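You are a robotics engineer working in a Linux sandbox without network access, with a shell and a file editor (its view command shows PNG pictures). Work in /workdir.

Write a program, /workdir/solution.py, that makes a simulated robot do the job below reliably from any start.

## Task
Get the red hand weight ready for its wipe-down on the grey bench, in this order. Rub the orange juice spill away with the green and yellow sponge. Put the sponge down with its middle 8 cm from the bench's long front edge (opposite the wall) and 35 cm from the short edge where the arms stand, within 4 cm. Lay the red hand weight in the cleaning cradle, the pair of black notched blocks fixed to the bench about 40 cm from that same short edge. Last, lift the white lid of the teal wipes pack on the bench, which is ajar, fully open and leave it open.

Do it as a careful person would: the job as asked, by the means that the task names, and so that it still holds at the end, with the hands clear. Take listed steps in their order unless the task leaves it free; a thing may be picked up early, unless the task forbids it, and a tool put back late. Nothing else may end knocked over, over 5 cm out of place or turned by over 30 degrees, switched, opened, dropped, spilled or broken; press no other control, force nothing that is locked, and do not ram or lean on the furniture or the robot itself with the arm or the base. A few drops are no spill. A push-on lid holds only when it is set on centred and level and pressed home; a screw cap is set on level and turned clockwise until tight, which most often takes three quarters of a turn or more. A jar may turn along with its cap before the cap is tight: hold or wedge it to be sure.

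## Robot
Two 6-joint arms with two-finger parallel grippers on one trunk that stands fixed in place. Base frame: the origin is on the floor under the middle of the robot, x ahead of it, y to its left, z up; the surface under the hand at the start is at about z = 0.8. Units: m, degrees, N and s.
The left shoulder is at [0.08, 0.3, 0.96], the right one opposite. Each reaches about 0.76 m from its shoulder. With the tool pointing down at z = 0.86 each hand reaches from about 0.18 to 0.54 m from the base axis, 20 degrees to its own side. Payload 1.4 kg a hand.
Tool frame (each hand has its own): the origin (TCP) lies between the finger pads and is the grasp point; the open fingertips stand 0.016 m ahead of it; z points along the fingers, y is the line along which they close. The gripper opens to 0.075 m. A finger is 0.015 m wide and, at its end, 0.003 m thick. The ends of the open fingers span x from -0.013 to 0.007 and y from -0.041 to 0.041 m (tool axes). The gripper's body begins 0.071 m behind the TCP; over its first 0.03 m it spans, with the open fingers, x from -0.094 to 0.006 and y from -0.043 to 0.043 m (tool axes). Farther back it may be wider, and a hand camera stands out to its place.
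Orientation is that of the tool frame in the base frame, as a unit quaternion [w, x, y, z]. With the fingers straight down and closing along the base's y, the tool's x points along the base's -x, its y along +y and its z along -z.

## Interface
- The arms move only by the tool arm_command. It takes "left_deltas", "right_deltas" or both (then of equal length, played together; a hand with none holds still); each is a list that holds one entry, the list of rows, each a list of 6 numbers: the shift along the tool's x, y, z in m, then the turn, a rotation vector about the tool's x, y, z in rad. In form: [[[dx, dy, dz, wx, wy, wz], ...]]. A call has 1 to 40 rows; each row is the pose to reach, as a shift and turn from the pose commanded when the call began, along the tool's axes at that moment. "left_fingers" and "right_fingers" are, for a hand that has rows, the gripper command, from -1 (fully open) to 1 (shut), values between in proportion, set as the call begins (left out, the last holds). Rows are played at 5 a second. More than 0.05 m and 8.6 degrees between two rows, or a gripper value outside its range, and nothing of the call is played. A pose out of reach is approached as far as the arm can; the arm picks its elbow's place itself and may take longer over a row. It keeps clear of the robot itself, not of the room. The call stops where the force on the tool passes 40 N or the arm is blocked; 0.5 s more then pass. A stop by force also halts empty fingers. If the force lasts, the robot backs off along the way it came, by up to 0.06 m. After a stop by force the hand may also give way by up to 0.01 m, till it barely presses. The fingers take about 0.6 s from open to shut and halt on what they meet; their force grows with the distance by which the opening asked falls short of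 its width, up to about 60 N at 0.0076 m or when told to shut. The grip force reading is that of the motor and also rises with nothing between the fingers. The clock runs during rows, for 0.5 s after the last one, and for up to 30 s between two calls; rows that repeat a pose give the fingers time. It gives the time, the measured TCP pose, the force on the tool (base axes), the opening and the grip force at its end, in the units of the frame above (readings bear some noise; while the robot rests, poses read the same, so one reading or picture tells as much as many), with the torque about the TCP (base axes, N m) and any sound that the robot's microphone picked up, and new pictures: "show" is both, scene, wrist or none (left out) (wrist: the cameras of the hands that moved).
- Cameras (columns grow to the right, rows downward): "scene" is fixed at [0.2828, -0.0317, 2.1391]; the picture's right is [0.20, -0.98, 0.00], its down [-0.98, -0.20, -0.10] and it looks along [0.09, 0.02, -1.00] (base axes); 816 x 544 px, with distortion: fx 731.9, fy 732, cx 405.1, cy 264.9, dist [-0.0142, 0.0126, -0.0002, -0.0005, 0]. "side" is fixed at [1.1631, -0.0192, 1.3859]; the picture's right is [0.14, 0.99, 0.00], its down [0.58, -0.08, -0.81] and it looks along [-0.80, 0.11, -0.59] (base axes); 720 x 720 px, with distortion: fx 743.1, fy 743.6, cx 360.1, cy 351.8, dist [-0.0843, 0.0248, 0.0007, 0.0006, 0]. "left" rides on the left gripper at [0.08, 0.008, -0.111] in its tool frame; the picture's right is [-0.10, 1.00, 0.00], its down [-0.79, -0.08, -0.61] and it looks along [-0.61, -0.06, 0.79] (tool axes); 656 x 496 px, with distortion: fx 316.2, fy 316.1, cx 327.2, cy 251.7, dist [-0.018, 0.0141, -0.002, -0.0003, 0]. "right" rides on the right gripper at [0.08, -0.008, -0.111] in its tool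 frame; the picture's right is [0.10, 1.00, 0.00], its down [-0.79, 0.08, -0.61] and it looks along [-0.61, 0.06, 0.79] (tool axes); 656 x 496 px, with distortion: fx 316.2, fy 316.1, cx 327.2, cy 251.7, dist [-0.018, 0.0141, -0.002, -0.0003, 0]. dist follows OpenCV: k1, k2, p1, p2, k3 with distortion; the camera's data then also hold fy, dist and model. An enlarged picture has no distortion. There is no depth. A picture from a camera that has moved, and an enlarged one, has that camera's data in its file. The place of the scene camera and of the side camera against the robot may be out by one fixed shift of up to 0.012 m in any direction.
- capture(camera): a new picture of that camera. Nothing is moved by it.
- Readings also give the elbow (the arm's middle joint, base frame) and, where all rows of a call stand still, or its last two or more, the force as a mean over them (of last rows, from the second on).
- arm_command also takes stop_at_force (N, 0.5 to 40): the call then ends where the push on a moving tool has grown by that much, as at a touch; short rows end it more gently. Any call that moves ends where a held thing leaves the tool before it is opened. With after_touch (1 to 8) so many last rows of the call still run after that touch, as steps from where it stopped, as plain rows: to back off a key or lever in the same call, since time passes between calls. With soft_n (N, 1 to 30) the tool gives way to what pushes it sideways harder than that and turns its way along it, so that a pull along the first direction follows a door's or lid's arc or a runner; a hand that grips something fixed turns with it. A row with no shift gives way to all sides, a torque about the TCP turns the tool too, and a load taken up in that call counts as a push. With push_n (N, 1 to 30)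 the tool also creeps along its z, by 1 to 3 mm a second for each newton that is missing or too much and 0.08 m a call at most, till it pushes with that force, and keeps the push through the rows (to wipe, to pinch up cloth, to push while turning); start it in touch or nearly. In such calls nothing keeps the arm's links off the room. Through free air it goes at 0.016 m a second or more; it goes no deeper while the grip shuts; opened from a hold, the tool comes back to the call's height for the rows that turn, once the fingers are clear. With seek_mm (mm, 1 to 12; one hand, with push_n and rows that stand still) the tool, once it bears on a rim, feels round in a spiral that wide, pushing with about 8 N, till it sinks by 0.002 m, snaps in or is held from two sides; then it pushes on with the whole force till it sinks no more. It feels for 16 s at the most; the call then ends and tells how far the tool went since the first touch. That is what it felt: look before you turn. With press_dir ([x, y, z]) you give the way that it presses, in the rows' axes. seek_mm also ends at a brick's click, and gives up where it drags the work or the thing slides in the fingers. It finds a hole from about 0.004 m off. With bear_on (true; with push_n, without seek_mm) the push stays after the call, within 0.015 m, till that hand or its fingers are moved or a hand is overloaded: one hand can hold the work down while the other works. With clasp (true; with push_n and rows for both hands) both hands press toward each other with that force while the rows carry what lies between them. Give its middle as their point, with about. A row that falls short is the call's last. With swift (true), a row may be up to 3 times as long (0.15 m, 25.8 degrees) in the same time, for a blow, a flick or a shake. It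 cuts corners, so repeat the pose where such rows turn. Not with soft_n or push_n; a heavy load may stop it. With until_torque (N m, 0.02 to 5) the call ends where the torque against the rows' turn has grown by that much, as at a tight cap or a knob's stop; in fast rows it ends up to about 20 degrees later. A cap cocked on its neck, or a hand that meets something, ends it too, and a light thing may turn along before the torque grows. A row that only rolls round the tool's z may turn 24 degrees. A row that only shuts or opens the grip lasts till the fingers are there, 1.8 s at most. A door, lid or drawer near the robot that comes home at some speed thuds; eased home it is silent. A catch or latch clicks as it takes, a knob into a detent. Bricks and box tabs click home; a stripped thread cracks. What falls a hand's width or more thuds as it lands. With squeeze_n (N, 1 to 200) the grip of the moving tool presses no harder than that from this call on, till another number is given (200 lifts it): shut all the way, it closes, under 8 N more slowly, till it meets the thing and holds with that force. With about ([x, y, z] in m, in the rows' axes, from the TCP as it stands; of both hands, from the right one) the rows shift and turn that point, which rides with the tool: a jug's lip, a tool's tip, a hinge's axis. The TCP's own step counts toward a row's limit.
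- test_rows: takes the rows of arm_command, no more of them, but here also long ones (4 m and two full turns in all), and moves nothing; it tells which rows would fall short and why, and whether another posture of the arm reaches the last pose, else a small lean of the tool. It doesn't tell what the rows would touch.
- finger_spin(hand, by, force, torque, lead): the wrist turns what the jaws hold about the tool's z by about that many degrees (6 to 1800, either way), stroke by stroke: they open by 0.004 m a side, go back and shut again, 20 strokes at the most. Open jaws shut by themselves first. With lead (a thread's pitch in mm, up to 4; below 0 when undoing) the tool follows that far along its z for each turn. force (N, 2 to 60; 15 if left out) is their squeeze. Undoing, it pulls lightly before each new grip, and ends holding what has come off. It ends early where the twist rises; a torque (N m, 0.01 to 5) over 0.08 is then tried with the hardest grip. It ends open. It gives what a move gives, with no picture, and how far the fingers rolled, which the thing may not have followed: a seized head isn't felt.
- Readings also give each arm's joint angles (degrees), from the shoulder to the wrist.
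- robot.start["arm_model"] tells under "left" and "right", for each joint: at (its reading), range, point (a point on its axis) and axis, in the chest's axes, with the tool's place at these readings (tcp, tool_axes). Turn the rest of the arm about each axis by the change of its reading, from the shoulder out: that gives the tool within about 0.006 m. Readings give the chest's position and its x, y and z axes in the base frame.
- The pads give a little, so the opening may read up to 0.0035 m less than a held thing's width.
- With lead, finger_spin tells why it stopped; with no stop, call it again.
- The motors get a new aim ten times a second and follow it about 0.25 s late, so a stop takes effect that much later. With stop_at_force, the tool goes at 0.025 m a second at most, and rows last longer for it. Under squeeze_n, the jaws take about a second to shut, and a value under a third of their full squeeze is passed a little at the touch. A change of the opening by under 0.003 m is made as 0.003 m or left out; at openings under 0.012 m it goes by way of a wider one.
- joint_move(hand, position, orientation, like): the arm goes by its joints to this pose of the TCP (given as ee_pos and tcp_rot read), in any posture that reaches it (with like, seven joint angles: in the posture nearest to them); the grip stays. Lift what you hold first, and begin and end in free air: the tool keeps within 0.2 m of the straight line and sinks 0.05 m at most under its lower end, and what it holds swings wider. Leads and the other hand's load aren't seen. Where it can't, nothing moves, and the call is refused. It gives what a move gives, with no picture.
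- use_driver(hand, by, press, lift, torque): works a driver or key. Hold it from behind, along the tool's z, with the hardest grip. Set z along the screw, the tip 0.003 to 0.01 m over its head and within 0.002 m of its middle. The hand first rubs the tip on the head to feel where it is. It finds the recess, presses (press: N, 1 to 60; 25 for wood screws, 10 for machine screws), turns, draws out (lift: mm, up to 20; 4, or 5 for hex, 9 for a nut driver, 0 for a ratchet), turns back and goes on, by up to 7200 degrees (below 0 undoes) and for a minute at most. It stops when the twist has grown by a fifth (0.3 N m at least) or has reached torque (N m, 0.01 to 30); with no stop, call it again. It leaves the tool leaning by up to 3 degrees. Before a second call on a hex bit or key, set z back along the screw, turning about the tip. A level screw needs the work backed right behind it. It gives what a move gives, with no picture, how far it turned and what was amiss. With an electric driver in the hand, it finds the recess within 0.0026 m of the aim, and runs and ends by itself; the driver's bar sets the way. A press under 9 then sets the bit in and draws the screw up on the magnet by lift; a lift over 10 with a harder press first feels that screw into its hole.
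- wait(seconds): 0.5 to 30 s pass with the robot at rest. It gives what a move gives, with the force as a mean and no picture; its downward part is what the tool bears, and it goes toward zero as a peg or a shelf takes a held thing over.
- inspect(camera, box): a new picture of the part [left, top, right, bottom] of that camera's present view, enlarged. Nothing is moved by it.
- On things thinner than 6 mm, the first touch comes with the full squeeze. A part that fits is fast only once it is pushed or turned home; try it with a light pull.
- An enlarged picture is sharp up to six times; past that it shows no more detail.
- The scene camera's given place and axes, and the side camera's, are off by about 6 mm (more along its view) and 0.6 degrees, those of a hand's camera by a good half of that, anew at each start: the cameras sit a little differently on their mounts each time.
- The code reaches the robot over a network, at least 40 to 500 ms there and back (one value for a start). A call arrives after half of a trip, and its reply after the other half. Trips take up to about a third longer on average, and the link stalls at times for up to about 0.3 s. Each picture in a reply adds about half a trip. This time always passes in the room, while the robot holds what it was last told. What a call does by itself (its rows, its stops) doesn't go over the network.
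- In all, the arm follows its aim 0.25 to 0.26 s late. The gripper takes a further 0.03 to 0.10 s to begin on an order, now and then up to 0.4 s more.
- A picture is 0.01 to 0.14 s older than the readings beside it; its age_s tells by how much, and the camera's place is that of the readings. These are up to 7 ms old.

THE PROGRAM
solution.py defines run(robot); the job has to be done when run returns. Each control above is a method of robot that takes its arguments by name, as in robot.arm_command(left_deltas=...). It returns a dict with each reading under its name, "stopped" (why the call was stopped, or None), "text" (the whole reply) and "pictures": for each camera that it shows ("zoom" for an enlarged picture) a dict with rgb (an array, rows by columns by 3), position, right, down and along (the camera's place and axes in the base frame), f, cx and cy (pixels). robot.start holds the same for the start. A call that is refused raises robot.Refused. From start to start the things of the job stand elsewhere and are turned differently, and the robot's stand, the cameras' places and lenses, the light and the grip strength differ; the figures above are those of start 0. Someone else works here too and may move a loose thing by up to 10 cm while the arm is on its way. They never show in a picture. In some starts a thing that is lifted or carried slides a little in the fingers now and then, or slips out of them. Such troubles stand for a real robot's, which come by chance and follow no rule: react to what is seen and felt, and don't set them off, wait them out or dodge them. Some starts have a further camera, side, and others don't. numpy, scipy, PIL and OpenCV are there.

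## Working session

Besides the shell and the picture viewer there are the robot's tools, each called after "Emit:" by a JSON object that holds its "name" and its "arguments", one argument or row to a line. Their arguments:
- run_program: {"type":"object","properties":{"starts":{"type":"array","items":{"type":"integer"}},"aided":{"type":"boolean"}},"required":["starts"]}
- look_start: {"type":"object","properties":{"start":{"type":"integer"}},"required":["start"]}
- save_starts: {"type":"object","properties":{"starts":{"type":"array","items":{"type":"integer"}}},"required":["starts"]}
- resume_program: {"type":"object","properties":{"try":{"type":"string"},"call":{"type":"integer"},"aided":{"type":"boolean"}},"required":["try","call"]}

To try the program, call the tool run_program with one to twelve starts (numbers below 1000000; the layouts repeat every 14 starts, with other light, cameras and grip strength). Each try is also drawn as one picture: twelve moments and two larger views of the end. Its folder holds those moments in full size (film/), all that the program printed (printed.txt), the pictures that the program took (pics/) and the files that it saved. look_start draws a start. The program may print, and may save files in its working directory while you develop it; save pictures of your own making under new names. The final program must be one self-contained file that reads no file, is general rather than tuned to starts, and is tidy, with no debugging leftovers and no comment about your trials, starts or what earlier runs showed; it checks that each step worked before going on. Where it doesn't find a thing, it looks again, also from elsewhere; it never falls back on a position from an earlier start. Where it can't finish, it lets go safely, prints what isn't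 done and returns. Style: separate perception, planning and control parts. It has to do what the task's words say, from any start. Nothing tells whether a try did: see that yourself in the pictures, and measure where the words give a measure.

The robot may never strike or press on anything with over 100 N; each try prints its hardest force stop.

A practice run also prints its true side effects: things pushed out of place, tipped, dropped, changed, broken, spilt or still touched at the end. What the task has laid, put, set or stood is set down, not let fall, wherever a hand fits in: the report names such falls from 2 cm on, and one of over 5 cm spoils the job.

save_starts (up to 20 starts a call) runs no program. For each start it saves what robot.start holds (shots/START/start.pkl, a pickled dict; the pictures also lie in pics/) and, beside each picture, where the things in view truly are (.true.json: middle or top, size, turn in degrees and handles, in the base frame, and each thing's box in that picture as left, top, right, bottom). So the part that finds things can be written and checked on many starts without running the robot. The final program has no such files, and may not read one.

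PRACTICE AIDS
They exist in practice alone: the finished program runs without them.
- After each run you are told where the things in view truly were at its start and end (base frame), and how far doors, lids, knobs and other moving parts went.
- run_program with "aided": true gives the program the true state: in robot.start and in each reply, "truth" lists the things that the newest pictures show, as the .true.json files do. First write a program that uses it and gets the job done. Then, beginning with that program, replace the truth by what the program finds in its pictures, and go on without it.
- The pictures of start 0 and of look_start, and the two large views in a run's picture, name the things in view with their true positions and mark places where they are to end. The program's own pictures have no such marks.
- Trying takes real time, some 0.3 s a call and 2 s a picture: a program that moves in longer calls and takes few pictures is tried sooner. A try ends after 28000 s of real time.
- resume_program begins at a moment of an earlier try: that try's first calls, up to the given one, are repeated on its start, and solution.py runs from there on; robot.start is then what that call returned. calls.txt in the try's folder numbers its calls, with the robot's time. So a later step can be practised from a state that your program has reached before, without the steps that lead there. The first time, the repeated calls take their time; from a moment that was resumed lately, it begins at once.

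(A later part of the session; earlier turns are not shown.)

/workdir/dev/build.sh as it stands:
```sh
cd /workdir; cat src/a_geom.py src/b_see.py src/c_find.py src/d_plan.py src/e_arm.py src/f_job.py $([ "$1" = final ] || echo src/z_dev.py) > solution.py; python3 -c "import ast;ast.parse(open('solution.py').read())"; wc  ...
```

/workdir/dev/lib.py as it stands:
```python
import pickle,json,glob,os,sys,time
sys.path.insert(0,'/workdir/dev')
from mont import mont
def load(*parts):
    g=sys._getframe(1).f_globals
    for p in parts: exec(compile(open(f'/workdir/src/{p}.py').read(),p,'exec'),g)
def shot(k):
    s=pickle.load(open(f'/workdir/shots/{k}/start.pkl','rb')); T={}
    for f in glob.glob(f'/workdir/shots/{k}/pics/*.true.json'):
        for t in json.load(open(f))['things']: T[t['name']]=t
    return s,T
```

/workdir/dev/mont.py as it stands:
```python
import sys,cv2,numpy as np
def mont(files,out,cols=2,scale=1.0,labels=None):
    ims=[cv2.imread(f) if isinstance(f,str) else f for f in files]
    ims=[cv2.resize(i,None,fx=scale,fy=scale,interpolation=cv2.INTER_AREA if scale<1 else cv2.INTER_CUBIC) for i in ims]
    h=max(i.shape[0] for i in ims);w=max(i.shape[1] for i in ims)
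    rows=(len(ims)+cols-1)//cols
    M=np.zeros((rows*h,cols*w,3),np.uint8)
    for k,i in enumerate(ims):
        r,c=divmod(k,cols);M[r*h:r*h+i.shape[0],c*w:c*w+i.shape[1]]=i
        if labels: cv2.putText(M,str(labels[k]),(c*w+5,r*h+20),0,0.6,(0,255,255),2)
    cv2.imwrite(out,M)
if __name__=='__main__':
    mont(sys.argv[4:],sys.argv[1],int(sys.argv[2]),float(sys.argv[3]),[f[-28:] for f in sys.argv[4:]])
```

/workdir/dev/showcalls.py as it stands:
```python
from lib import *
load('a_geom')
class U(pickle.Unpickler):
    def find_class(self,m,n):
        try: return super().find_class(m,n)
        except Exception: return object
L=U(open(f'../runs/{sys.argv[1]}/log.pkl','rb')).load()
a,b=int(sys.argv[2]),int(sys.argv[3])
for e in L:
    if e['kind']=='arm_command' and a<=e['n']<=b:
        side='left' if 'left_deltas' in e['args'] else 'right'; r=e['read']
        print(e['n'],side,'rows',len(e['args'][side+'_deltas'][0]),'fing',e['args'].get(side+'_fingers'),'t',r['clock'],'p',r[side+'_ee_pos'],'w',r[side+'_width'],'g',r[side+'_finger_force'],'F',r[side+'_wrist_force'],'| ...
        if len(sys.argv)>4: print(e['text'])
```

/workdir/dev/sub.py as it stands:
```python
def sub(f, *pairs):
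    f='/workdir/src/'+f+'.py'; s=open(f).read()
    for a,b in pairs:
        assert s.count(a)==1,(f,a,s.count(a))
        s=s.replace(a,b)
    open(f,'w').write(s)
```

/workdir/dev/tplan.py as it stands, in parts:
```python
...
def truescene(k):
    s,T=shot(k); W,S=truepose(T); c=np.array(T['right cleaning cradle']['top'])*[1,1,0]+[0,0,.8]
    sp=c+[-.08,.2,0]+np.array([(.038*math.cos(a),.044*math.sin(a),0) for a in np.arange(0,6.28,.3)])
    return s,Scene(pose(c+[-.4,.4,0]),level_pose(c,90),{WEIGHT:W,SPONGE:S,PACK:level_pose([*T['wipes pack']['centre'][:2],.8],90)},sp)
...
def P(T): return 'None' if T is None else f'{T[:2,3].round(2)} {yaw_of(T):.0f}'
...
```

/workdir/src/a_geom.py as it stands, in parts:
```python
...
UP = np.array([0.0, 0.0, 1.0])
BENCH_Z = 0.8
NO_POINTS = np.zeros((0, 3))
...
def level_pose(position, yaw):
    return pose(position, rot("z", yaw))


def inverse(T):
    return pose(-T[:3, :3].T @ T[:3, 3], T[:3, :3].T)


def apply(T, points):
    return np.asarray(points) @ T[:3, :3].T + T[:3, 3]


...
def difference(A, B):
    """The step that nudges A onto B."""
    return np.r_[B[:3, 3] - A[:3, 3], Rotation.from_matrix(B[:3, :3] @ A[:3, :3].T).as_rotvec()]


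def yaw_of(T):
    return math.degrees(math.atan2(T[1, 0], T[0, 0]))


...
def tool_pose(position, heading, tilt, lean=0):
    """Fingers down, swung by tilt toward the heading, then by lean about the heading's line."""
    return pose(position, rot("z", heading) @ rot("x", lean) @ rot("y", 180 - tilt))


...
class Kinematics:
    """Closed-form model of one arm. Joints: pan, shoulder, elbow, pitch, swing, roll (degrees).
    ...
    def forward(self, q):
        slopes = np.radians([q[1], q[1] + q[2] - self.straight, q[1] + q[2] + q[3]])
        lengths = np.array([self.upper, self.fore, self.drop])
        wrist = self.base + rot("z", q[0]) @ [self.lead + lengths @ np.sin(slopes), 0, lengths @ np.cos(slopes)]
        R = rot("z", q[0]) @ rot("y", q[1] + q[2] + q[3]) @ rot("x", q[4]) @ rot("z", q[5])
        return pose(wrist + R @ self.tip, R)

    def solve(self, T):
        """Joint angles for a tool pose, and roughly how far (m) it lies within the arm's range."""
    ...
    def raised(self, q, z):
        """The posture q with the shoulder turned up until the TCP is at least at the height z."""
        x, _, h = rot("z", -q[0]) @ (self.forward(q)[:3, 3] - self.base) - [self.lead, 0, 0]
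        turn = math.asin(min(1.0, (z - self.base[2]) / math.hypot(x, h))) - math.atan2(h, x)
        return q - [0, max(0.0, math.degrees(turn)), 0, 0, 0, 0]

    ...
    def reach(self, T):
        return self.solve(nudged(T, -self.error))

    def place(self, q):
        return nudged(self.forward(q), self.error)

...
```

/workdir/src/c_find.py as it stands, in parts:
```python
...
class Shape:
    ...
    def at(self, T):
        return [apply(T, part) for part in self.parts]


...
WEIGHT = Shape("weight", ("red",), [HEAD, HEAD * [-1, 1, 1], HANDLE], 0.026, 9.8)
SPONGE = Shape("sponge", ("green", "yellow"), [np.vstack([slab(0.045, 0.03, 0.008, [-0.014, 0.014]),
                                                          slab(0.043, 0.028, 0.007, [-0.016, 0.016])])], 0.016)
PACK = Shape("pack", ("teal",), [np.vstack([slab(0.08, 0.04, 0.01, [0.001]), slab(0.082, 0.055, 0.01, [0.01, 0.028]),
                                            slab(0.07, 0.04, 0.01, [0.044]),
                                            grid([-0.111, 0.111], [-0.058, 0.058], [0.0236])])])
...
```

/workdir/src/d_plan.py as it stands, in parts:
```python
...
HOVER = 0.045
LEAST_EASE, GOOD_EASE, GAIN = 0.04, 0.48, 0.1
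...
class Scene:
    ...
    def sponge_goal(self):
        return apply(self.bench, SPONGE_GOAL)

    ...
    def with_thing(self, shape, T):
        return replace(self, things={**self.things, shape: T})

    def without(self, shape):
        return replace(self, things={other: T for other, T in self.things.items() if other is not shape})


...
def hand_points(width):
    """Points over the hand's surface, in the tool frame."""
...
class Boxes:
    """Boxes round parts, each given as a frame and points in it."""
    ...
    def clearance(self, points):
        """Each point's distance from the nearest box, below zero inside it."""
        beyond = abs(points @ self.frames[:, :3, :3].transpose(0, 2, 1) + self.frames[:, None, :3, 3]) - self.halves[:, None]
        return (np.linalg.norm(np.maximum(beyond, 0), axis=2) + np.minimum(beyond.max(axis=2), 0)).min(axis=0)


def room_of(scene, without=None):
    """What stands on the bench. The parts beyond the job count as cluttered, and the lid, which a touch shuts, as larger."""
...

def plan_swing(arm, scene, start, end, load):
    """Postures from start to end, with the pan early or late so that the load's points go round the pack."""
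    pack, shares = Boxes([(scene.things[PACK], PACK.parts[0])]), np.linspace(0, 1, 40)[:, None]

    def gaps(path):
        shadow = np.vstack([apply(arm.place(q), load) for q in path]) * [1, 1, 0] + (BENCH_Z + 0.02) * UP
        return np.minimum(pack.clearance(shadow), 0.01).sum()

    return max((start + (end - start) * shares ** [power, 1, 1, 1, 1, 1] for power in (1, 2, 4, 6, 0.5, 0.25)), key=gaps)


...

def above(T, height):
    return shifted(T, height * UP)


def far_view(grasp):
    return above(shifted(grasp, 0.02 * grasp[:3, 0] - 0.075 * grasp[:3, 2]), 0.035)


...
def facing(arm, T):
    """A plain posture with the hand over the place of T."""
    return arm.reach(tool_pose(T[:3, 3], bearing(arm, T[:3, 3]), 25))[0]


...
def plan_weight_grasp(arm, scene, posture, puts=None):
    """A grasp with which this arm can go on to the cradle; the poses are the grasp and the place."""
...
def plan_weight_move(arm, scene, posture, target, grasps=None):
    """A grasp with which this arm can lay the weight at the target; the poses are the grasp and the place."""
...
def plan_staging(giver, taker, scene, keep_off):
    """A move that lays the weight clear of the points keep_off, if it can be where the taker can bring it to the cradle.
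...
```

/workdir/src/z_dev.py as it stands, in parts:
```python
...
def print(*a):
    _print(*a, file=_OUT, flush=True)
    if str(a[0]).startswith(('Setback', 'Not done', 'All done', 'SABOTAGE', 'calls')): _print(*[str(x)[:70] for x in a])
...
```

```bash
cd /workdir/dev; cat > tslip.py <<'E'
from lib import *
load('a_geom')
import re
class U(pickle.Unpickler):
    def find_class(self,m,n):
        try: return super().find_class(m,n)
        except Exception: return object
for d in sorted(glob.glob('../runs/0[2-9]*')):
    if not os.path.exists(d+'/trace.txt'): continue
    tr=open(d+'/trace.txt').read().split('\n')
    idx=[i for i,l in enumerate(tr) if l.startswith('Setback: stopped') and 'left the tool' in l]
    if not idx: continue
    L=U(open(d+'/log.pkl','rb')).load()
    for i in idx:
        n=int(tr[i-1].split()[1]); row=int(re.search(r'row (\d+)',tr[i]).group(1))
        e=[e for e in L if e['kind']=='arm_command' and e['n']==n][0]; p=[e for e in L if e['kind']=='arm_command' and e['n']<n][-1]
        side='left' if 'left_deltas' in e['args'] else 'right'; rows=np.array(e['args'][side+'_deltas'][0])
        s0=[x for x in L if x['kind']=='send' and x['n']<n and x['side']==side][-1]; s1=[x for x in L if x['kind']=='send' and x['n']==n][0]
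        aims=apply(s0['aim'],rows[:,:3]); r0=np.array(p['read'][side+'_ee_pos']); r1=np.array(e['read'][side+'_ee_pos'])
        before=[l for l in tr[:i] if 'survey' in l][-1]; after=([l for l in tr[i:] if 'survey' in l]+[''])[0]
        W=lambda l:(re.search(r'weight T\(\[([^\]]*)\] yaw (-?\d+)',l) or [0,'',''])
        b,a=W(before),W(after)
        print(d[8:],side,'row',row,'/',len(rows),'dt',round(e['read']['clock']-p['read']['clock'],1),'hand moved',((r1-r0)*1000).round(),'aim',((aims[row-1]-r0)*1000).round(),'step',(1000*np.linalg.norm(aims[row-1]-aims[row-2])).round(),'W',b[1],b[2],'->',a[1],a[2],'w',e['read'][side+'_width'], re.findall(r'sound[^\n]*|thud[^\n]*',e['text'])[:1])
E
python3 tslip.py; python3 showcalls.py 031_start56 45 47 t | grep -v "^left_\|^chest" | cut -c1-300
```

```text
029_start1018 right row 9 / 40 dt 2.9 hand moved [ 21.  27. 195.] aim [ 15.  29. 193.] step 23.0 W 0.401, 0.169, 0.826 73 -> 0.439, 0.163, 0.826 67 w 0.0 []
030_start1016 right row 12 / 40 dt 3.6 hand moved [102. -17. 149.] aim [110. -23. 158.] step 14.0 W 0.392, 0.111, 0.826 112 -> 0.46, 0.106, 0.826 68 w 0.0 []
030_start1016 right row 16 / 21 dt 4.4 hand moved [32. 20. 75.] aim [37. 24. 99.] step 8.0 W 0.46, 0.106, 0.826 68 -> 0.74, -0.161, 0.832 89 w 0.0 []
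030_start47 left row 10 / 33 dt 3.0 hand moved [16. -8. 69.] aim [16. -8. 78.] step 4.0 W 0.421, 0.149, 0.826 160 -> 0.44, 0.208, 0.826 164 w 0.0 []
030_start48 left row 8 / 39 dt 2.1 hand moved [ 29. -12.  93.] aim [ 32. -14. 118.] step 18.0 W 0.475, 0.177, 0.826 128 -> 0.474, 0.176, 0.826 127 w 0.0 []
030_start48 right row 10 / 40 dt 3.0 hand moved [ 27.  29. 203.] aim [ 25.  27. 228.] step 25.0 W 0.414, 0.094, 0.826 67 -> 0.432, 0.1, 0.826 65 w 0.0 []
031_start56 right row 10 / 40 dt 3.6 hand moved [ 20.  33. 205.] aim [ 18.  34. 213.] step 4.0 W 0.45, 0.167, 0.826 170 ->   w 0.0 ['thud']
031_start65 right row 8 / 40 dt 3.2 hand moved [ 31.  31. 155.] aim [ 30.  36. 149.] step 11.0 W 0.413, 0.039, 0.826 0 -> 0.413, 0.017, 0.826 3 w 0.0 []
031_start65 right row 10 / 40 dt 3.7 hand moved [ 37.  17. 163.] aim [ 44.  22. 165.] step 10.0 W 0.413, 0.017, 0.826 3 -> 0.413, 0.034, 0.826 163 w 0.0 ['thud']
031_start68 right row 7 / 40 dt 2.8 hand moved [ 30.  31. 162.] aim [ 28.  32. 201.] step 32.0 W 0.397, 0.085, 0.826 12 -> 0.395, 0.079, 0.826 13 w 0.0 []
45 right rows 4 fing 1.0 t 113.2 p [0.4514, 0.1582, 0.824] w 0.0291 g 60.2 F [-5.2, -5.7, 2.4] | None
clock: 113.2
right_ee_pos: [0.4514, 0.1582, 0.824]
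right_tcp_rot: [0.305, 0.125, 0.938, 0.108]
right_wrist_force: [-5.2, -5.7, 2.4]
right_mean force: [-4.02, -4.84, 1.25]
right_wrist_torque: [0.16, -0.06, -0.02]
right_width: 0.0291
right_finger_force: 60.2
right_joint angles: [52.4, 60.5, 0.0, 54.0, 35.0, 113.5, 61.2]
right_elbow: [0.212, -0.102, 1.0899]
right joints allow a turn about the tool's z of: [50.0, -180.0]
46 right rows 40 fing None t 116.8 p [0.4714, 0.1916, 1.0294] w 0.0 g 45.8 F [0.3, -0.4, -0.4] | stopped in row 10 (right hand): the held thing left the tool; the commanded pose is now the measured one
clock: 116.8
right_ee_pos: [0.4714, 0.1916, 1.0294]
right_tcp_rot: [0.411, 0.014, 0.877, 0.248]
right_wrist_force: [0.3, -0.4, -0.4]
right_wrist_torque: [-0.01, -0.01, 0.04]
right_width: 0.0
right_finger_force: 45.8
right_joint angles: [52.2, 46.9, 0.0, 44.9, 32.8, 108.4, 44.3]
right_elbow: [0.1911, -0.1318, 1.14]
right joints allow a turn about the tool's z of: [70.0, -160.0]
heard: thud
stopped in row 10 (right hand): the held thing left the tool; the commanded pose is now the measured one
47 right rows 1 fing None t 117.7 p [0.4712, 0.1917, 1.0295] w 0.0 g 45.4 F [0.9, 1.4, 0.3] | None
clock: 117.7
right_ee_pos: [0.4712, 0.1917, 1.0295]
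right_tcp_rot: [0.411, 0.014, 0.877, 0.248]
right_wrist_force: [0.9, 1.4, 0.3]
right_wrist_torque: [-0.01, 0.01, 0.01]
right_width: 0.0
right_finger_force: 45.4
right_joint angles: [52.2, 46.9, 0.0, 44.9, 32.7, 108.4, 44.3]
right_elbow: [0.19, -0.1319, 1.14]
right joints allow a turn about the tool's z of: [70.0, -160.0]
heard: thud
```

```bash
cd /workdir/dev; python3 - <<'E'
s=open('/workdir/src/d_plan.py').read()
a=s.index("def plan_swing("); b=s.index("def above(")
s=s[:a]+'''def way_along(poses):
    """How far the hand has gone at each of the poses, with its turning counted in."""
    steps = np.array([difference(A, B) for A, B in zip(poses, poses[1:])])
    return np.r_[0, np.cumsum(np.maximum(np.linalg.norm(steps[:, :3], axis=1), np.linalg.norm(steps[:, 3:], axis=1) / 8))]


def plan_swing(arm, scene, start, end, load):
    """Postures from start to end, with the pan early or late so that the load goes round the pack and inside the edges."""
    pack, shares = Boxes([(scene.things[PACK], PACK.parts[0])]), np.linspace(0, 1, 40)[:, None]

    def hazard(T):
        over_pack = 0.01 - pack.clearance(apply(T, load) * [1, 1, 0] + (BENCH_Z + 0.02) * UP).min(initial=1)
        x, y, _ = apply(inverse(scene.bench), T[:3, 3])
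        return max(over_pack, 0) + max(0.1 - min(x, -y), 0)

    def risk(path):
        poses = [arm.place(q) for q in path]
        return np.diff(way_along(poses)) @ [0.005 + hazard(T) for T in poses[1:]]

    powers = (1, 2, 3, 5, 0.5) if len(load) else (1,)
    return min((start + (end - start) * shares ** [power, 1, 1, 1, 1, 1] for power in powers), key=risk)


def plan_route(arm, scene, start, end, hand, load):
    """Postures from start to end that pass over everything, each no higher than is needed there."""
    room, points, path = room_of(scene), np.vstack([hand, load]), plan_swing(arm, scene, start, end, load)
    margins = np.r_[np.full(len(hand), 0.035), np.full(len(load), 0.025)]

    def lack(q):
        placed = apply(arm.place(q), points)
        return (margins - np.minimum(room.clearance(placed), placed[:, 2] - BENCH_Z)).max()

    def height(q, allowed):
        heights = arm.forward(q)[2, 3] + np.arange(0, 0.28, 0.007)
        return next((z for z in heights if lack(arm.raised(q, z)) <= allowed), heights[-1])

    way = way_along([arm.place(q) for q in path])
    allowed = np.maximum(lack(start) - 0.25 * way, lack(end) - 0.25 * (way[-1] - way)).clip(0, 0.027) + 0.003
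    needed = np.array([arm.forward(q)[2, 3] if 0 in (index, len(path) - 1 - index) else height(q, most)
                       for index, (q, most) in enumerate(zip(path, allowed))])
    ramped = (needed - 0.8 * np.maximum(abs(way - way[:, None]) - 0.015, 0)).max(axis=1)
    return [start] + [arm.raised(q, z) for q, z in zip(path, ramped)] + [end]


'''+s[b:]
open('/workdir/src/d_plan.py','w').write(s)
E
cat > /tmp/t3.py <<'E'
import sys; sys.path.insert(0,'/workdir/dev')
from tplan import *
def prof(K,sc,qa,qb,hand,load):
    t=time.time(); r=plan_route(K,sc,qa,qb,hand,load); t=time.time()-t
    Ts=[K.place(q) for q in r]; w=way_along(Ts); pts=load if len(load) else hand
    z=[apply(T,pts)[:,2].min()-.8 for T in Ts]; room=room_of(sc)
    pack=Boxes([(sc.things[PACK],PACK.parts[0])])
    c=np.array([pack.clearance(apply(T,pts)*[1,1,0]+[0,0,.82]).min() for T in Ts])
    e=min(min(x,-y) for x,y,_ in apply(inverse(sc.bench),[T[:3,3] for T in Ts]))
    return f'len {w[-1]:.2f} z {(np.interp(np.linspace(0,w[-1],12),w,z)*1000).round().astype(int)} overpack {(np.diff(w)@(c[1:]<0))/w[-1]:.2f} edge {e:.2f} gap {min(room.clearance(apply(T,np.vstack([hand,load]))).min() for T in Ts)*1000:.0f} {t:.2f}s'
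def run(k):
    s,sc=truescene(k); L,R=Kinematics(s,'left'),Kinematics(s,'right')
    qr=R.solve(tool_pose([.3,-.3,1.02],0,20))[0]
    sc=replace(sc.with_thing(SPONGE,level_pose(sc.sponge_goal(),-5)),spill=NO_POINTS)
    p=plan_weight_grasp(R,sc,qr); o=''
    if p.ease<GOOD_EASE:
        st=plan_staging(L,R,sc,NO_POINTS); m=plan_weight_move(L,sc,facing(L,sc.things[WEIGHT]),st.poses[0])
        qa,qb=[L.reach(above(T,HOVER))[0] for T in m.poses]
        o+=f'{k} stage '+prof(L,sc.without(WEIGHT),qa,qb,hand_points(.029),np.vstack(WEIGHT.at(m.hold)))+'\n'
        sc=sc.with_thing(WEIGHT,st.poses[0]); p=plan_weight_grasp(R,sc,qr)
    qa,qb=[R.reach(above(T,HOVER))[0] for T in p.poses]
    o+=f'{k} carry '+prof(R,sc.without(WEIGHT),qa,qb,hand_points(.029),np.vstack(WEIGHT.at(p.hold)))
    if len(sys.argv)>1: o+=f'\n{k} go    '+prof(R,sc,qr,R.reach(far_view(p.poses[0]))[0],hand_points(.06),NO_POINTS)
    return o
from multiprocessing import Pool
with Pool(2) as pool:
    for r in pool.map(run,range(14)): print(r)
E
OMP_NUM_THREADS=1 python3 /tmp/t3.py 1
```

```text
0 carry len 0.55 z [ 45  35  51  82 101  86  60  39  49  53  45  49] overpack 0.00 edge 0.15 gap 27 0.42s
0 go    len 0.53 z [203 202 198 192 183 173 160 147 142 132 103  84] overpack 0.80 edge 0.02 gap 34 0.09s
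1 carry len 0.53 z [45 75 86 91 74 53 38 40 47 50 45 47] overpack 0.00 edge 0.07 gap 24 0.41s
1 go    len 0.48 z [203 198 191 183 174 164 153 149 151 143 115  88] overpack 0.81 edge 0.02 gap 37 0.09s
2 carry len 0.49 z [45 38 29 27 27 27 26 27 32 43 48 46] overpack 0.00 edge 0.12 gap 17 0.33s
2 go    len 0.45 z [203 204 203 199 192 184 173 161 148 134 119 100] overpack 0.79 edge -0.03 gap 46 0.07s
3 carry len 0.50 z [45 79 85 87 67 51 34 42 45 48 44 46] overpack 0.00 edge 0.10 gap 22 0.65s
3 go    len 0.44 z [203 198 190 182 173 162 152 146 146 136 112  88] overpack 0.91 edge 0.02 gap 36 0.21s
4 carry len 0.46 z [45 55 73 84 80 58 39 42 47 49 45 46] overpack 0.00 edge 0.12 gap 27 0.31s
4 go    len 0.49 z [203 200 194 187 178 169 158 146 133 120 106  88] overpack 0.85 edge 0.02 gap 35 0.08s
5 stage len 0.19 z [45 42 39 36 35 34 34 36 38 41 43 45] overpack 0.00 edge 0.09 gap 39 0.20s
5 carry len 0.53 z [ 45  80  98 109  96  70  46  45  46  50  47  49] overpack 0.00 edge 0.09 gap 22 0.57s
5 go    len 0.48 z [203 199 193 186 176 166 154 147 149 147 125  88] overpack 0.74 edge -0.03 gap 36 0.27s
6 carry len 0.54 z [45 53 44 43 32 24 27 28 29 40 47 47] overpack 0.00 edge 0.10 gap 22 0.42s
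6 go    len 0.45 z [203 204 202 198 191 183 173 161 149 135 121 103] overpack 0.78 edge -0.03 gap 40 0.19s
7 carry len 0.47 z [45 67 68 61 47 42 43 43 50 51 46 45] overpack 0.00 edge 0.08 gap 26 0.32s
7 go    len 0.44 z [203 198 190 182 172 162 151 140 132 116 103  88] overpack 0.94 edge 0.02 gap 37 0.09s
8 carry len 0.49 z [45 35 43 48 48 47 46 44 28 42 51 49] overpack 0.00 edge 0.05 gap 23 0.44s
8 go    len 0.42 z [203 203 201 197 190 182 173 162 151 138 125 108] overpack 0.76 edge -0.03 gap 59 0.08s
9 carry len 0.44 z [45 32 47 58 61 52 35 45 45 43 43 46] overpack 0.03 edge 0.14 gap 24 0.46s
9 go    len 0.38 z [203 202 200 196 190 182 173 162 151 144 125 108] overpack 0.98 edge 0.02 gap 38 0.22s
10 stage len 0.30 z [45 36 28 31 28 27 27 28 31 28 36 45] overpack 0.00 edge 0.07 gap 39 0.44s
10 carry len 0.53 z [ 45  80  98 109  96  70  46  45  46  50  47  49] overpack 0.00 edge 0.09 gap 22 0.83s
10 go    len 0.48 z [203 199 193 186 176 166 154 147 149 147 125  88] overpack 0.74 edge -0.03 gap 36 0.12s
11 stage len 0.30 z [45 36 28 31 28 26 26 28 31 28 36 45] overpack 0.00 edge 0.07 gap 39 0.24s
11 carry len 0.53 z [ 45  80  98 109  96  70  46  45  46  50  47  49] overpack 0.00 edge 0.09 gap 22 0.58s
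11 go    len 0.48 z [203 199 193 186 176 166 154 147 149 147 125  88] overpack 0.74 edge -0.03 gap 36 0.12s
12 carry len 0.49 z [45 33 42 61 73 63 40 43 44 47 45 49] overpack 0.00 edge 0.08 gap 24 0.76s
12 go    len 0.41 z [203 202 200 195 189 181 171 161 149 136 122 105] overpack 0.78 edge -0.03 gap 52 0.13s
13 carry len 0.44 z [45 44 43 42 42 41 41 45 49 50 44 45] overpack 0.00 edge 0.10 gap 25 0.20s
13 go    len 0.44 z [203 200 194 187 179 168 157 145 132 119 105  88] overpack 0.96 edge 0.02 gap 37 0.09s
```

```bash
cd /workdir/dev; python3 - <<'E'
s=open('/workdir/src/d_plan.py').read()
a=s.index("def plan_swing("); b=s.index("def above(")
s=s[:a]+'''def joint_paths(start, end):
    """Postures from start to end: first with all joints together, then with the pan and the wrist early or late."""
    for pan, wrist in itertools.product(((0, 1), (0.2, 1), (0.4, 1), (0.6, 1), (0, 0.6)), ((0, 1), (0, 0.6), (0, 0.35), (0.4, 1))):
        spans = (pan, (0, 1), (0, 1), (0, 1), wrist, wrist)
        yield start + (end - start) * np.transpose([np.interp(np.linspace(0, 1, 36), span, (0, 1)) for span in spans])


def plan_route(arm, scene, start, end, hand, load):
    """Postures from start to end that pass over everything, each no higher than is needed there.

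    A load may slip, so it is kept low, off the pack and away from the bench's edges."""
    room, points = room_of(scene), np.vstack([hand, load])
    pack = Boxes([(scene.things[PACK], PACK.parts[0])])
    margins = np.r_[np.full(len(hand), 0.035), np.full(len(load), 0.025)]

    def lack(q):
        placed = apply(arm.place(q), points)
        return (margins - np.minimum(room.clearance(placed), placed[:, 2] - BENCH_Z)).max()

    def hazard(q):
        T = arm.place(q)
        over_pack = 0.01 - pack.clearance(apply(T, load) * [1, 1, 0] + (BENCH_Z + 0.02) * UP).min()
        x, y, z = apply(inverse(scene.bench), T[:3, 3])
        return max(over_pack, 0) + max(0.1 - min(x, -y), 0) + 0.3 * (z + max(lack(q), 0))

    def height(q, allowed):
        heights = arm.forward(q)[2, 3] + np.arange(0, 0.28, 0.007)
        return next((z for z in heights if lack(arm.raised(q, z)) <= allowed), heights[-1])

    paths = joint_paths(start, end)
    path = min(paths, key=lambda path: np.gradient(way_along(arm, path)) @ list(map(hazard, path))) if len(load) else next(paths)
    way = way_along(arm, path)
    allowed = np.maximum(lack(start) - 0.25 * way, lack(end) - 0.25 * (way[-1] - way)).clip(0, 0.027) + 0.003
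    needed = np.array([0, *map(height, path[1:-1], allowed[1:-1]), 0])
    ramped = (needed - 0.8 * np.maximum(abs(way - way[:, None]) - 0.015, 0)).max(axis=1)
    return [start, *map(arm.raised, path, ramped), end]


'''+s[b:]
s=s.replace('''def way_along(poses):
    """How far the hand has gone at each of the poses, with its turning counted in."""
    steps = np.array([difference(A, B) for A, B in zip(poses, poses[1:])])
''','''def way_along(arm, postures):
    """How far the hand has gone at each of the postures, with its turning counted in."""
    poses = [arm.forward(q) for q in postures]
    steps = np.array([difference(A, B) for A, B in zip(poses, poses[1:])])
''')
open('/workdir/src/d_plan.py','w').write(s)
E
sed -i 's/w=way_along(Ts)/w=way_along(K,r)/' /tmp/t3.py; OMP_NUM_THREADS=1 python3 /tmp/t3.py
```

```text
0 carry len 0.41 z [ 45  40  52  72  93 106  95  81  64  45  43  49] overpack 0.12 edge 0.16 gap 25 1.54s
1 carry len 0.48 z [45 76 93 97 83 58 46 46 47 54 47 47] overpack 0.09 edge 0.07 gap 27 1.80s
2 carry len 0.45 z [45 35 30 28 28 26 28 27 31 39 49 46] overpack 0.00 edge 0.12 gap 17 1.70s
3 carry len 0.48 z [45 82 92 90 74 53 50 49 49 55 47 46] overpack 0.03 edge 0.10 gap 26 2.49s
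4 carry len 0.43 z [45 43 44 64 84 96 84 68 51 39 39 46] overpack 0.05 edge 0.12 gap 26 2.05s
5 stage len 0.15 z [45 42 40 38 36 35 34 34 36 38 41 45] overpack 0.00 edge 0.09 gap 39 1.47s
5 carry len 0.54 z [ 45  80 100 110  91  74  54  38  47  50  43  49] overpack 0.00 edge 0.09 gap 25 2.13s
6 carry len 0.55 z [45 44 26 29 27 24 25 27 24 37 46 47] overpack 0.00 edge 0.10 gap 23 1.88s
7 carry len 0.49 z [45 81 90 71 52 51 51 50 49 55 47 45] overpack 0.00 edge 0.08 gap 27 1.77s
8 carry len 0.49 z [45 35 43 47 48 47 46 43 28 41 49 49] overpack 0.00 edge 0.05 gap 23 1.92s
9 carry len 0.38 z [45 40 40 56 68 72 66 48 30 31 45 46] overpack 0.13 edge 0.14 gap 24 2.40s
10 stage len 0.31 z [45 36 28 30 28 27 27 29 26 31 41 45] overpack 0.00 edge 0.07 gap 30 1.59s
10 carry len 0.54 z [ 45  80 100 110  91  74  54  38  47  50  43  49] overpack 0.00 edge 0.09 gap 25 2.57s
11 stage len 0.30 z [45 38 29 32 28 26 26 28 31 28 36 45] overpack 0.00 edge 0.07 gap 39 1.56s
11 carry len 0.54 z [ 45  80 100 110  91  74  54  38  47  50  43  49] overpack 0.00 edge 0.09 gap 25 2.01s
12 carry len 0.44 z [45 35 39 56 72 81 81 68 49 34 43 49] overpack 0.19 edge 0.08 gap 28 1.65s
13 carry len 0.44 z [45 44 43 42 42 41 41 47 49 50 44 45] overpack 0.00 edge 0.10 gap 25 1.50s
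```

```bash
cd /workdir/dev; cat > /tmp/t4.py <<'E'
import sys; sys.path.insert(0,'/workdir/dev')
from tplan import *
for k in (5,3,0):
    s,sc=truescene(k); L,R=Kinematics(s,'left'),Kinematics(s,'right')
    qr=R.solve(tool_pose([.3,-.3,1.02],0,20))[0]
    sc=replace(sc.with_thing(SPONGE,level_pose(sc.sponge_goal(),-5)),spill=NO_POINTS)
    p=plan_weight_grasp(R,sc,qr)
    if p.ease<GOOD_EASE:
        st=plan_staging(L,R,sc,NO_POINTS); sc=sc.with_thing(WEIGHT,st.poses[0]); p=plan_weight_grasp(R,sc,qr)
    print(k,P(sc.things[WEIGHT]),p.tilt,p.lean,p.ease)
    qa,qb=[R.reach(above(T,HOVER))[0] for T in p.poses]; sc=sc.without(WEIGHT)
    pts=np.vstack([hand_points(.029),*WEIGHT.at(p.hold)]); room=room_of(sc)
    for q in plan_route(R,sc,qa,qb,hand_points(.029),np.vstack(WEIGHT.at(p.hold)))[::3]:
        T=R.place(q); w=apply(T,pts); c=room.clearance(w); i=c.argmin(); W=T@p.hold
        print('  ',q.round(),T[:3,3].round(2),'pitch',round(math.degrees(math.asin(W[2,0]))),'yaw',round(yaw_of(W)),round(c[i]*1000),pts[i].round(3),w[i].round(3))
E
OMP_NUM_THREADS=1 python3 /tmp/t4.py
```

```text
5 [0.42 0.15] 51 35 12 0.6493029781497058
   [ 48.  51.  61.  33. -12.   4.] [0.42 0.15 0.87] pitch 0 yaw 51 39 [ 0.06  -0.029 -0.048] [0.395 0.07  0.871]
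   [ 48.  47.  60.  32. -12.  -1.] [0.43 0.16 0.92] pitch 6 yaw 55 47 [ 0.077 -0.02  -0.024] [0.401 0.087 0.88 ]
   [ 48.  47.  59.  30. -13.  -8.] [0.44 0.16 0.93] pitch 10 yaw 62 53 [ 0.077 -0.02  -0.024] [0.423 0.093 0.89 ]
   [ 48.  47.  57.  28. -14. -15.] [0.45 0.17 0.94] pitch 14 yaw 68 46 [ 0.088 -0.021 -0.101] [0.42  0.039 0.943]
   [ 48.  48.  56.  26. -15. -22.] [0.46 0.18 0.95] pitch 16 yaw 75 41 [ 0.106 -0.021 -0.123] [0.434 0.017 0.951]
   [ 48.  48.  55.  24. -15. -29.] [0.47 0.19 0.96] pitch 17 yaw 81 41 [ 0.106  0.    -0.123] [0.438 0.027 0.951]
   [ 48.  50.  54.  22. -16. -36.] [0.48 0.19 0.96] pitch 17 yaw 88 36 [ 0.106  0.021 -0.123] [0.442 0.036 0.944]
   [ 48.  51.  52.  21. -17. -43.] [0.49 0.2  0.96] pitch 16 yaw 94 40 [ 0.106  0.021 -0.123] [0.466 0.04  0.943]
   [ 43.  56.  51.  19. -18. -50.] [0.54 0.17 0.93] pitch 13 yaw 95 39 [ 0.106  0.021 -0.123] [0.512 0.013 0.92 ]
   [ 37.  61.  50.  17. -18. -57.] [0.59 0.12 0.89] pitch 9 yaw 94 39 [ 0.106  0.021 -0.123] [ 0.564 -0.037  0.889]
   [ 31.  63.  48.  15. -19. -64.] [0.64 0.07 0.88] pitch 6 yaw 93 25 [ 0.08   0.009 -0.019] [ 0.66  -0.005  0.846]
   [ 25.  65.  47.  13. -20. -71.] [0.69 0.01 0.88] pitch 3 yaw 92 33 [0.007 0.018 0.016] [0.69  0.011 0.855]
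   [ 18.  67.  46.  11. -20. -78.] [ 0.73 -0.06  0.88] pitch 0 yaw 90 39 [-0.06   0.029  0.052] [0.716 0.018 0.849]
3 [0.38 0.14] 62 35 12 0.7791032987126483
   [ 49.  43.  75.  29. -17.  -4.] [0.38 0.13 0.87] pitch 0 yaw 62 46 [ 0.065 -0.025 -0.05 ] [0.36  0.051 0.871]
   [ 47.  37.  74.  29. -19. -16.] [0.4  0.13 0.93] pitch 9 yaw 71 45 [ 0.106 -0.021 -0.123] [ 0.372 -0.029  0.949]
   [ 44.  38.  72.  29. -21. -34.] [0.44 0.12 0.93] pitch 9 yaw 84 33 [ 0.106  0.021 -0.123] [ 0.396 -0.039  0.945]
   [ 41.  41.  70.  29. -23. -52.] [0.47 0.1  0.92] pitch 7 yaw 97 42 [ 0.08   0.009 -0.019] [0.483 0.033 0.882]
   [ 38.  46.  68.  28. -25. -70.] [0.51 0.09 0.9 ] pitch 1 yaw 108 37 [ 0.067  0.029 -0.038] [0.508 0.012 0.875]
   [ 35.  49.  67.  28. -26. -77.] [0.53 0.07 0.88] pitch -1 yaw 111 47 [ 0.045  0.029 -0.022] [0.531 0.02  0.862]
   [ 32.  50.  65.  28. -26. -77.] [0.56 0.05 0.88] pitch -1 yaw 108 40 [ 0.08   0.009 -0.019] [ 0.589 -0.019  0.852]
   [ 29.  51.  63.  28. -26. -77.] [0.58 0.03 0.88] pitch -1 yaw 105 30 [ 0.08   0.009 -0.019] [ 0.609 -0.044  0.851]
   [ 26.  53.  61.  27. -26. -77.] [0.6  0.   0.88] pitch -1 yaw 102 27 [ 0.058  0.009 -0.004] [ 0.622 -0.043  0.85 ]
   [ 23.  53.  59.  27. -26. -77.] [ 0.63 -0.02  0.89] pitch 0 yaw 99 39 [0.007 0.018 0.016] [ 0.62  -0.02   0.862]
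   [ 20.  55.  58.  27. -26. -77.] [ 0.65 -0.05  0.89] pitch 0 yaw 96 37 [-0.025  0.009  0.054] [0.649 0.002 0.855]
   [ 17.  57.  56.  27. -26. -77.] [ 0.66 -0.08  0.88] pitch 0 yaw 93 32 [-0.06   0.029  0.052] [ 0.639 -0.003  0.854]
   [ 14.  58.  54.  26. -26. -77.] [ 0.68 -0.11  0.88] pitch 0 yaw 90 40 [ 0.067  0.029 -0.038] [ 0.66  -0.188  0.853]
0 [0.44 0.16] -10 35 18 0.6174772693360574
   [54. 55. 54. 39. 24. 62.] [0.44 0.16 0.87] pitch 0 yaw -10 64 [-0.047 -0.029  0.023] [0.486 0.124 0.871]
   [54. 55. 54. 38. 24. 62.] [0.44 0.16 0.87] pitch 0 yaw -10 66 [-0.047 -0.029  0.023] [0.488 0.127 0.871]
   [54. 55. 54. 36. 24. 62.] [0.45 0.17 0.87] pitch 1 yaw -10 71 [-0.047 -0.029  0.023] [0.491 0.131 0.871]
   [52. 56. 55. 34. 24. 62.] [0.46 0.17 0.87] pitch 2 yaw -11 67 [-0.047 -0.029  0.023] [0.504 0.126 0.87 ]
   [49. 55. 55. 32. 24. 62.] [0.49 0.14 0.88] pitch 3 yaw -15 60 [ 0.007 -0.038 -0.035] [0.456 0.108 0.888]
   [45. 52. 55. 31. 24. 62.] [0.53 0.12 0.91] pitch 5 yaw -19 71 [ 0.007 -0.028 -0.009] [0.507 0.1   0.903]
   [41. 49. 56. 29. 17. 43.] [0.54 0.1  0.94] pitch 10 yaw -4 62 [ 0.075 -0.022 -0.026] [0.472 0.089 0.901]
   [38. 48. 56. 27. 11. 23.] [0.56 0.07 0.95] pitch 14 yaw 12 36 [ 0.106 -0.021 -0.123] [0.412 0.01  0.946]
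   [34. 49. 56. 25.  4.  4.] [0.59 0.04 0.94] pitch 15 yaw 28 39 [ 0.106  0.021 -0.123] [ 0.433 -0.016  0.938]
   [ 30.  51.  56.  23.  -2. -16.] [0.61 0.01 0.92] pitch 13 yaw 45 42 [ 0.106  0.021 -0.123] [ 0.475 -0.079  0.917]
   [ 27.  55.  57.  21.  -9. -35.] [ 0.63 -0.01  0.89] pitch 9 yaw 61 46 [0.007 0.018 0.016] [ 0.627 -0.003  0.869]
   [ 23.  56.  57.  19. -15. -55.] [ 0.66 -0.04  0.88] pitch 5 yaw 76 26 [ 0.081  0.006 -0.019] [ 0.648 -0.113  0.843]
   [ 19.  58.  57.  17. -22. -74.] [ 0.68 -0.06  0.88] pitch 0 yaw 90 39 [ 0.081  0.006 -0.019] [ 0.694 -0.138  0.849]
```

```bash
cd /workdir/dev; python3 - <<'E'
from sub import sub
sub('d_plan',
('''    room, points = room_of(scene), np.vstack([hand, load])
    pack = Boxes([(scene.things[PACK], PACK.parts[0])])
    margins = np.r_[np.full(len(hand), 0.035), np.full(len(load), 0.025)]
''','''    room, points, margin = room_of(scene), np.vstack([hand, load]), 0.027 if len(load) else 0.035
    pack = Boxes([(scene.things[PACK], PACK.parts[0])])
'''),
("        return (margins - np.minimum(room.clearance(placed), placed[:, 2] - BENCH_Z)).max()","        return margin - min(room.clearance(placed).min(), placed[:, 2].min() - BENCH_Z)"),
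(".clip(0, 0.027) + 0.003",".clip(-0.003, margin - 0.008) + 0.003"))
E
OMP_NUM_THREADS=1 python3 /tmp/t3.py 1 | grep -v " go "; OMP_NUM_THREADS=1 python3 /tmp/t3.py 1 | grep  " go " | head -4; sed -n '/^def way_along/,/^def above/p' ../src/d_plan.py
```

```text
0 carry len 0.41 z [45 40 47 67 88 99 88 74 57 42 51 49] overpack 0.13 edge 0.16 gap 31 1.30s
1 carry len 0.48 z [45 72 89 98 79 60 46 46 47 47 47 47] overpack 0.10 edge 0.07 gap 27 1.10s
2 carry len 0.46 z [45 39 36 37 36 32 34 34 36 47 57 46] overpack 0.00 edge 0.12 gap 17 1.50s
3 carry len 0.46 z [45 78 86 83 69 51 49 49 56 48 47 46] overpack 0.03 edge 0.10 gap 28 1.13s
4 carry len 0.44 z [45 42 62 76 80 77 57 41 46 41 38 46] overpack 0.00 edge 0.11 gap 28 1.67s
5 stage len 0.15 z [45 42 40 38 36 35 34 34 36 38 41 45] overpack 0.00 edge 0.09 gap 39 1.86s
5 carry len 0.54 z [ 45  76  93 104  83  66  51  39  51  45  49  49] overpack 0.00 edge 0.09 gap 27 2.21s
6 carry len 0.57 z [45 58 35 31 34 30 32 31 31 42 52 47] overpack 0.00 edge 0.10 gap 28 1.54s
7 carry len 0.48 z [45 40 54 63 58 49 39 45 53 45 45 45] overpack 0.00 edge 0.08 gap 27 1.49s
8 carry len 0.50 z [45 39 56 58 53 54 53 54 34 48 57 49] overpack 0.00 edge 0.05 gap 28 1.90s
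9 carry len 0.38 z [45 40 46 62 75 78 72 53 36 33 47 46] overpack 0.12 edge 0.14 gap 29 2.24s
10 stage len 0.31 z [45 36 36 31 35 35 35 30 33 32 41 45] overpack 0.00 edge 0.07 gap 30 2.24s
10 carry len 0.54 z [ 45  76  93 104  83  66  51  39  51  45  49  49] overpack 0.00 edge 0.09 gap 27 1.93s
11 stage len 0.30 z [45 38 34 32 32 35 35 34 31 35 36 45] overpack 0.00 edge 0.07 gap 39 1.26s
11 carry len 0.54 z [ 45  76  93 104  83  66  51  39  51  45  49  49] overpack 0.00 edge 0.09 gap 27 1.62s
12 carry len 0.50 z [45 39 49 53 64 63 51 37 46 42 39 49] overpack 0.00 edge 0.08 gap 27 2.16s
13 carry len 0.45 z [45 43 46 52 58 43 44 45 52 48 44 45] overpack 0.00 edge 0.10 gap 29 1.75s
0 go    len 0.53 z [203 202 198 192 183 173 160 147 145 134 104  84] overpack 0.80 edge 0.02 gap 34 0.07s
1 go    len 0.49 z [203 198 192 183 174 164 153 151 152 146 118  88] overpack 0.81 edge 0.02 gap 37 0.10s
2 go    len 0.45 z [203 204 203 199 192 184 174 162 149 135 119 100] overpack 0.79 edge -0.03 gap 47 0.05s
3 go    len 0.44 z [203 198 190 182 173 162 151 151 149 140 114  88] overpack 0.93 edge 0.02 gap 37 0.11s
def way_along(arm, postures):
    """How far the hand has gone at each of the postures, with its turning counted in."""
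    poses = [arm.forward(q) for q in postures]
    steps = np.array([difference(A, B) for A, B in zip(poses, poses[1:])])
    return np.r_[0, np.cumsum(np.maximum(np.linalg.norm(steps[:, :3], axis=1), np.linalg.norm(steps[:, 3:], axis=1) / 8))]


def joint_paths(start, end):
    """Postures from start to end: first with all joints together, then with the pan and the wrist early or late."""
    for pan, wrist in itertools.product(((0, 1), (0.2, 1), (0.4, 1), (0.6, 1), (0, 0.6)), ((0, 1), (0, 0.6), (0, 0.35), (0.4, 1))):
        spans = (pan, (0, 1), (0, 1), (0, 1), wrist, wrist)
        yield start + (end - start) * np.transpose([np.interp(np.linspace(0, 1, 36), span, (0, 1)) for span in spans])


def plan_route(arm, scene, start, end, hand, load):
    """Postures from start to end that pass over everything, each no higher than is needed there.

    A load may slip, so it is kept low, off the pack and away from the bench's edges."""
    room, points, margin = room_of(scene), np.vstack([hand, load]), 0.027 if len(load) else 0.035
    pack = Boxes([(scene.things[PACK], PACK.parts[0])])

    def lack(q):
        placed = apply(arm.place(q), points)
        return margin - min(room.clearance(placed).min(), placed[:, 2].min() - BENCH_Z)

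    def hazard(q):
        T = arm.place(q)
        over_pack = 0.01 - pack.clearance(apply(T, load) * [1, 1, 0] + (BENCH_Z + 0.02) * UP).min()
        x, y, z = apply(inverse(scene.bench), T[:3, 3])
        return max(over_pack, 0) + max(0.1 - min(x, -y), 0) + 0.3 * (z + max(lack(q), 0))

    def height(q, allowed):
        heights = arm.forward(q)[2, 3] + np.arange(0, 0.28, 0.007)
        return next((z for z in heights if lack(arm.raised(q, z)) <= allowed), heights[-1])

    paths = joint_paths(start, end)
    path = min(paths, key=lambda path: np.gradient(way_along(arm, path)) @ list(map(hazard, path))) if len(load) else next(paths)
    way = way_along(arm, path)
    allowed = np.maximum(lack(start) - 0.25 * way, lack(end) - 0.25 * (way[-1] - way)).clip(-0.003, margin - 0.008) + 0.003
    needed = np.array([0, *map(height, path[1:-1], allowed[1:-1]), 0])
    ramped = (needed - 0.8 * np.maximum(abs(way - way[:, None]) - 0.015, 0)).max(axis=1)
    return [start, *map(arm.raised, path, ramped), end]


def above(T, height):
```

```bash
cd /workdir; sh dev/build.sh
```

```text
1615 solution.py
```

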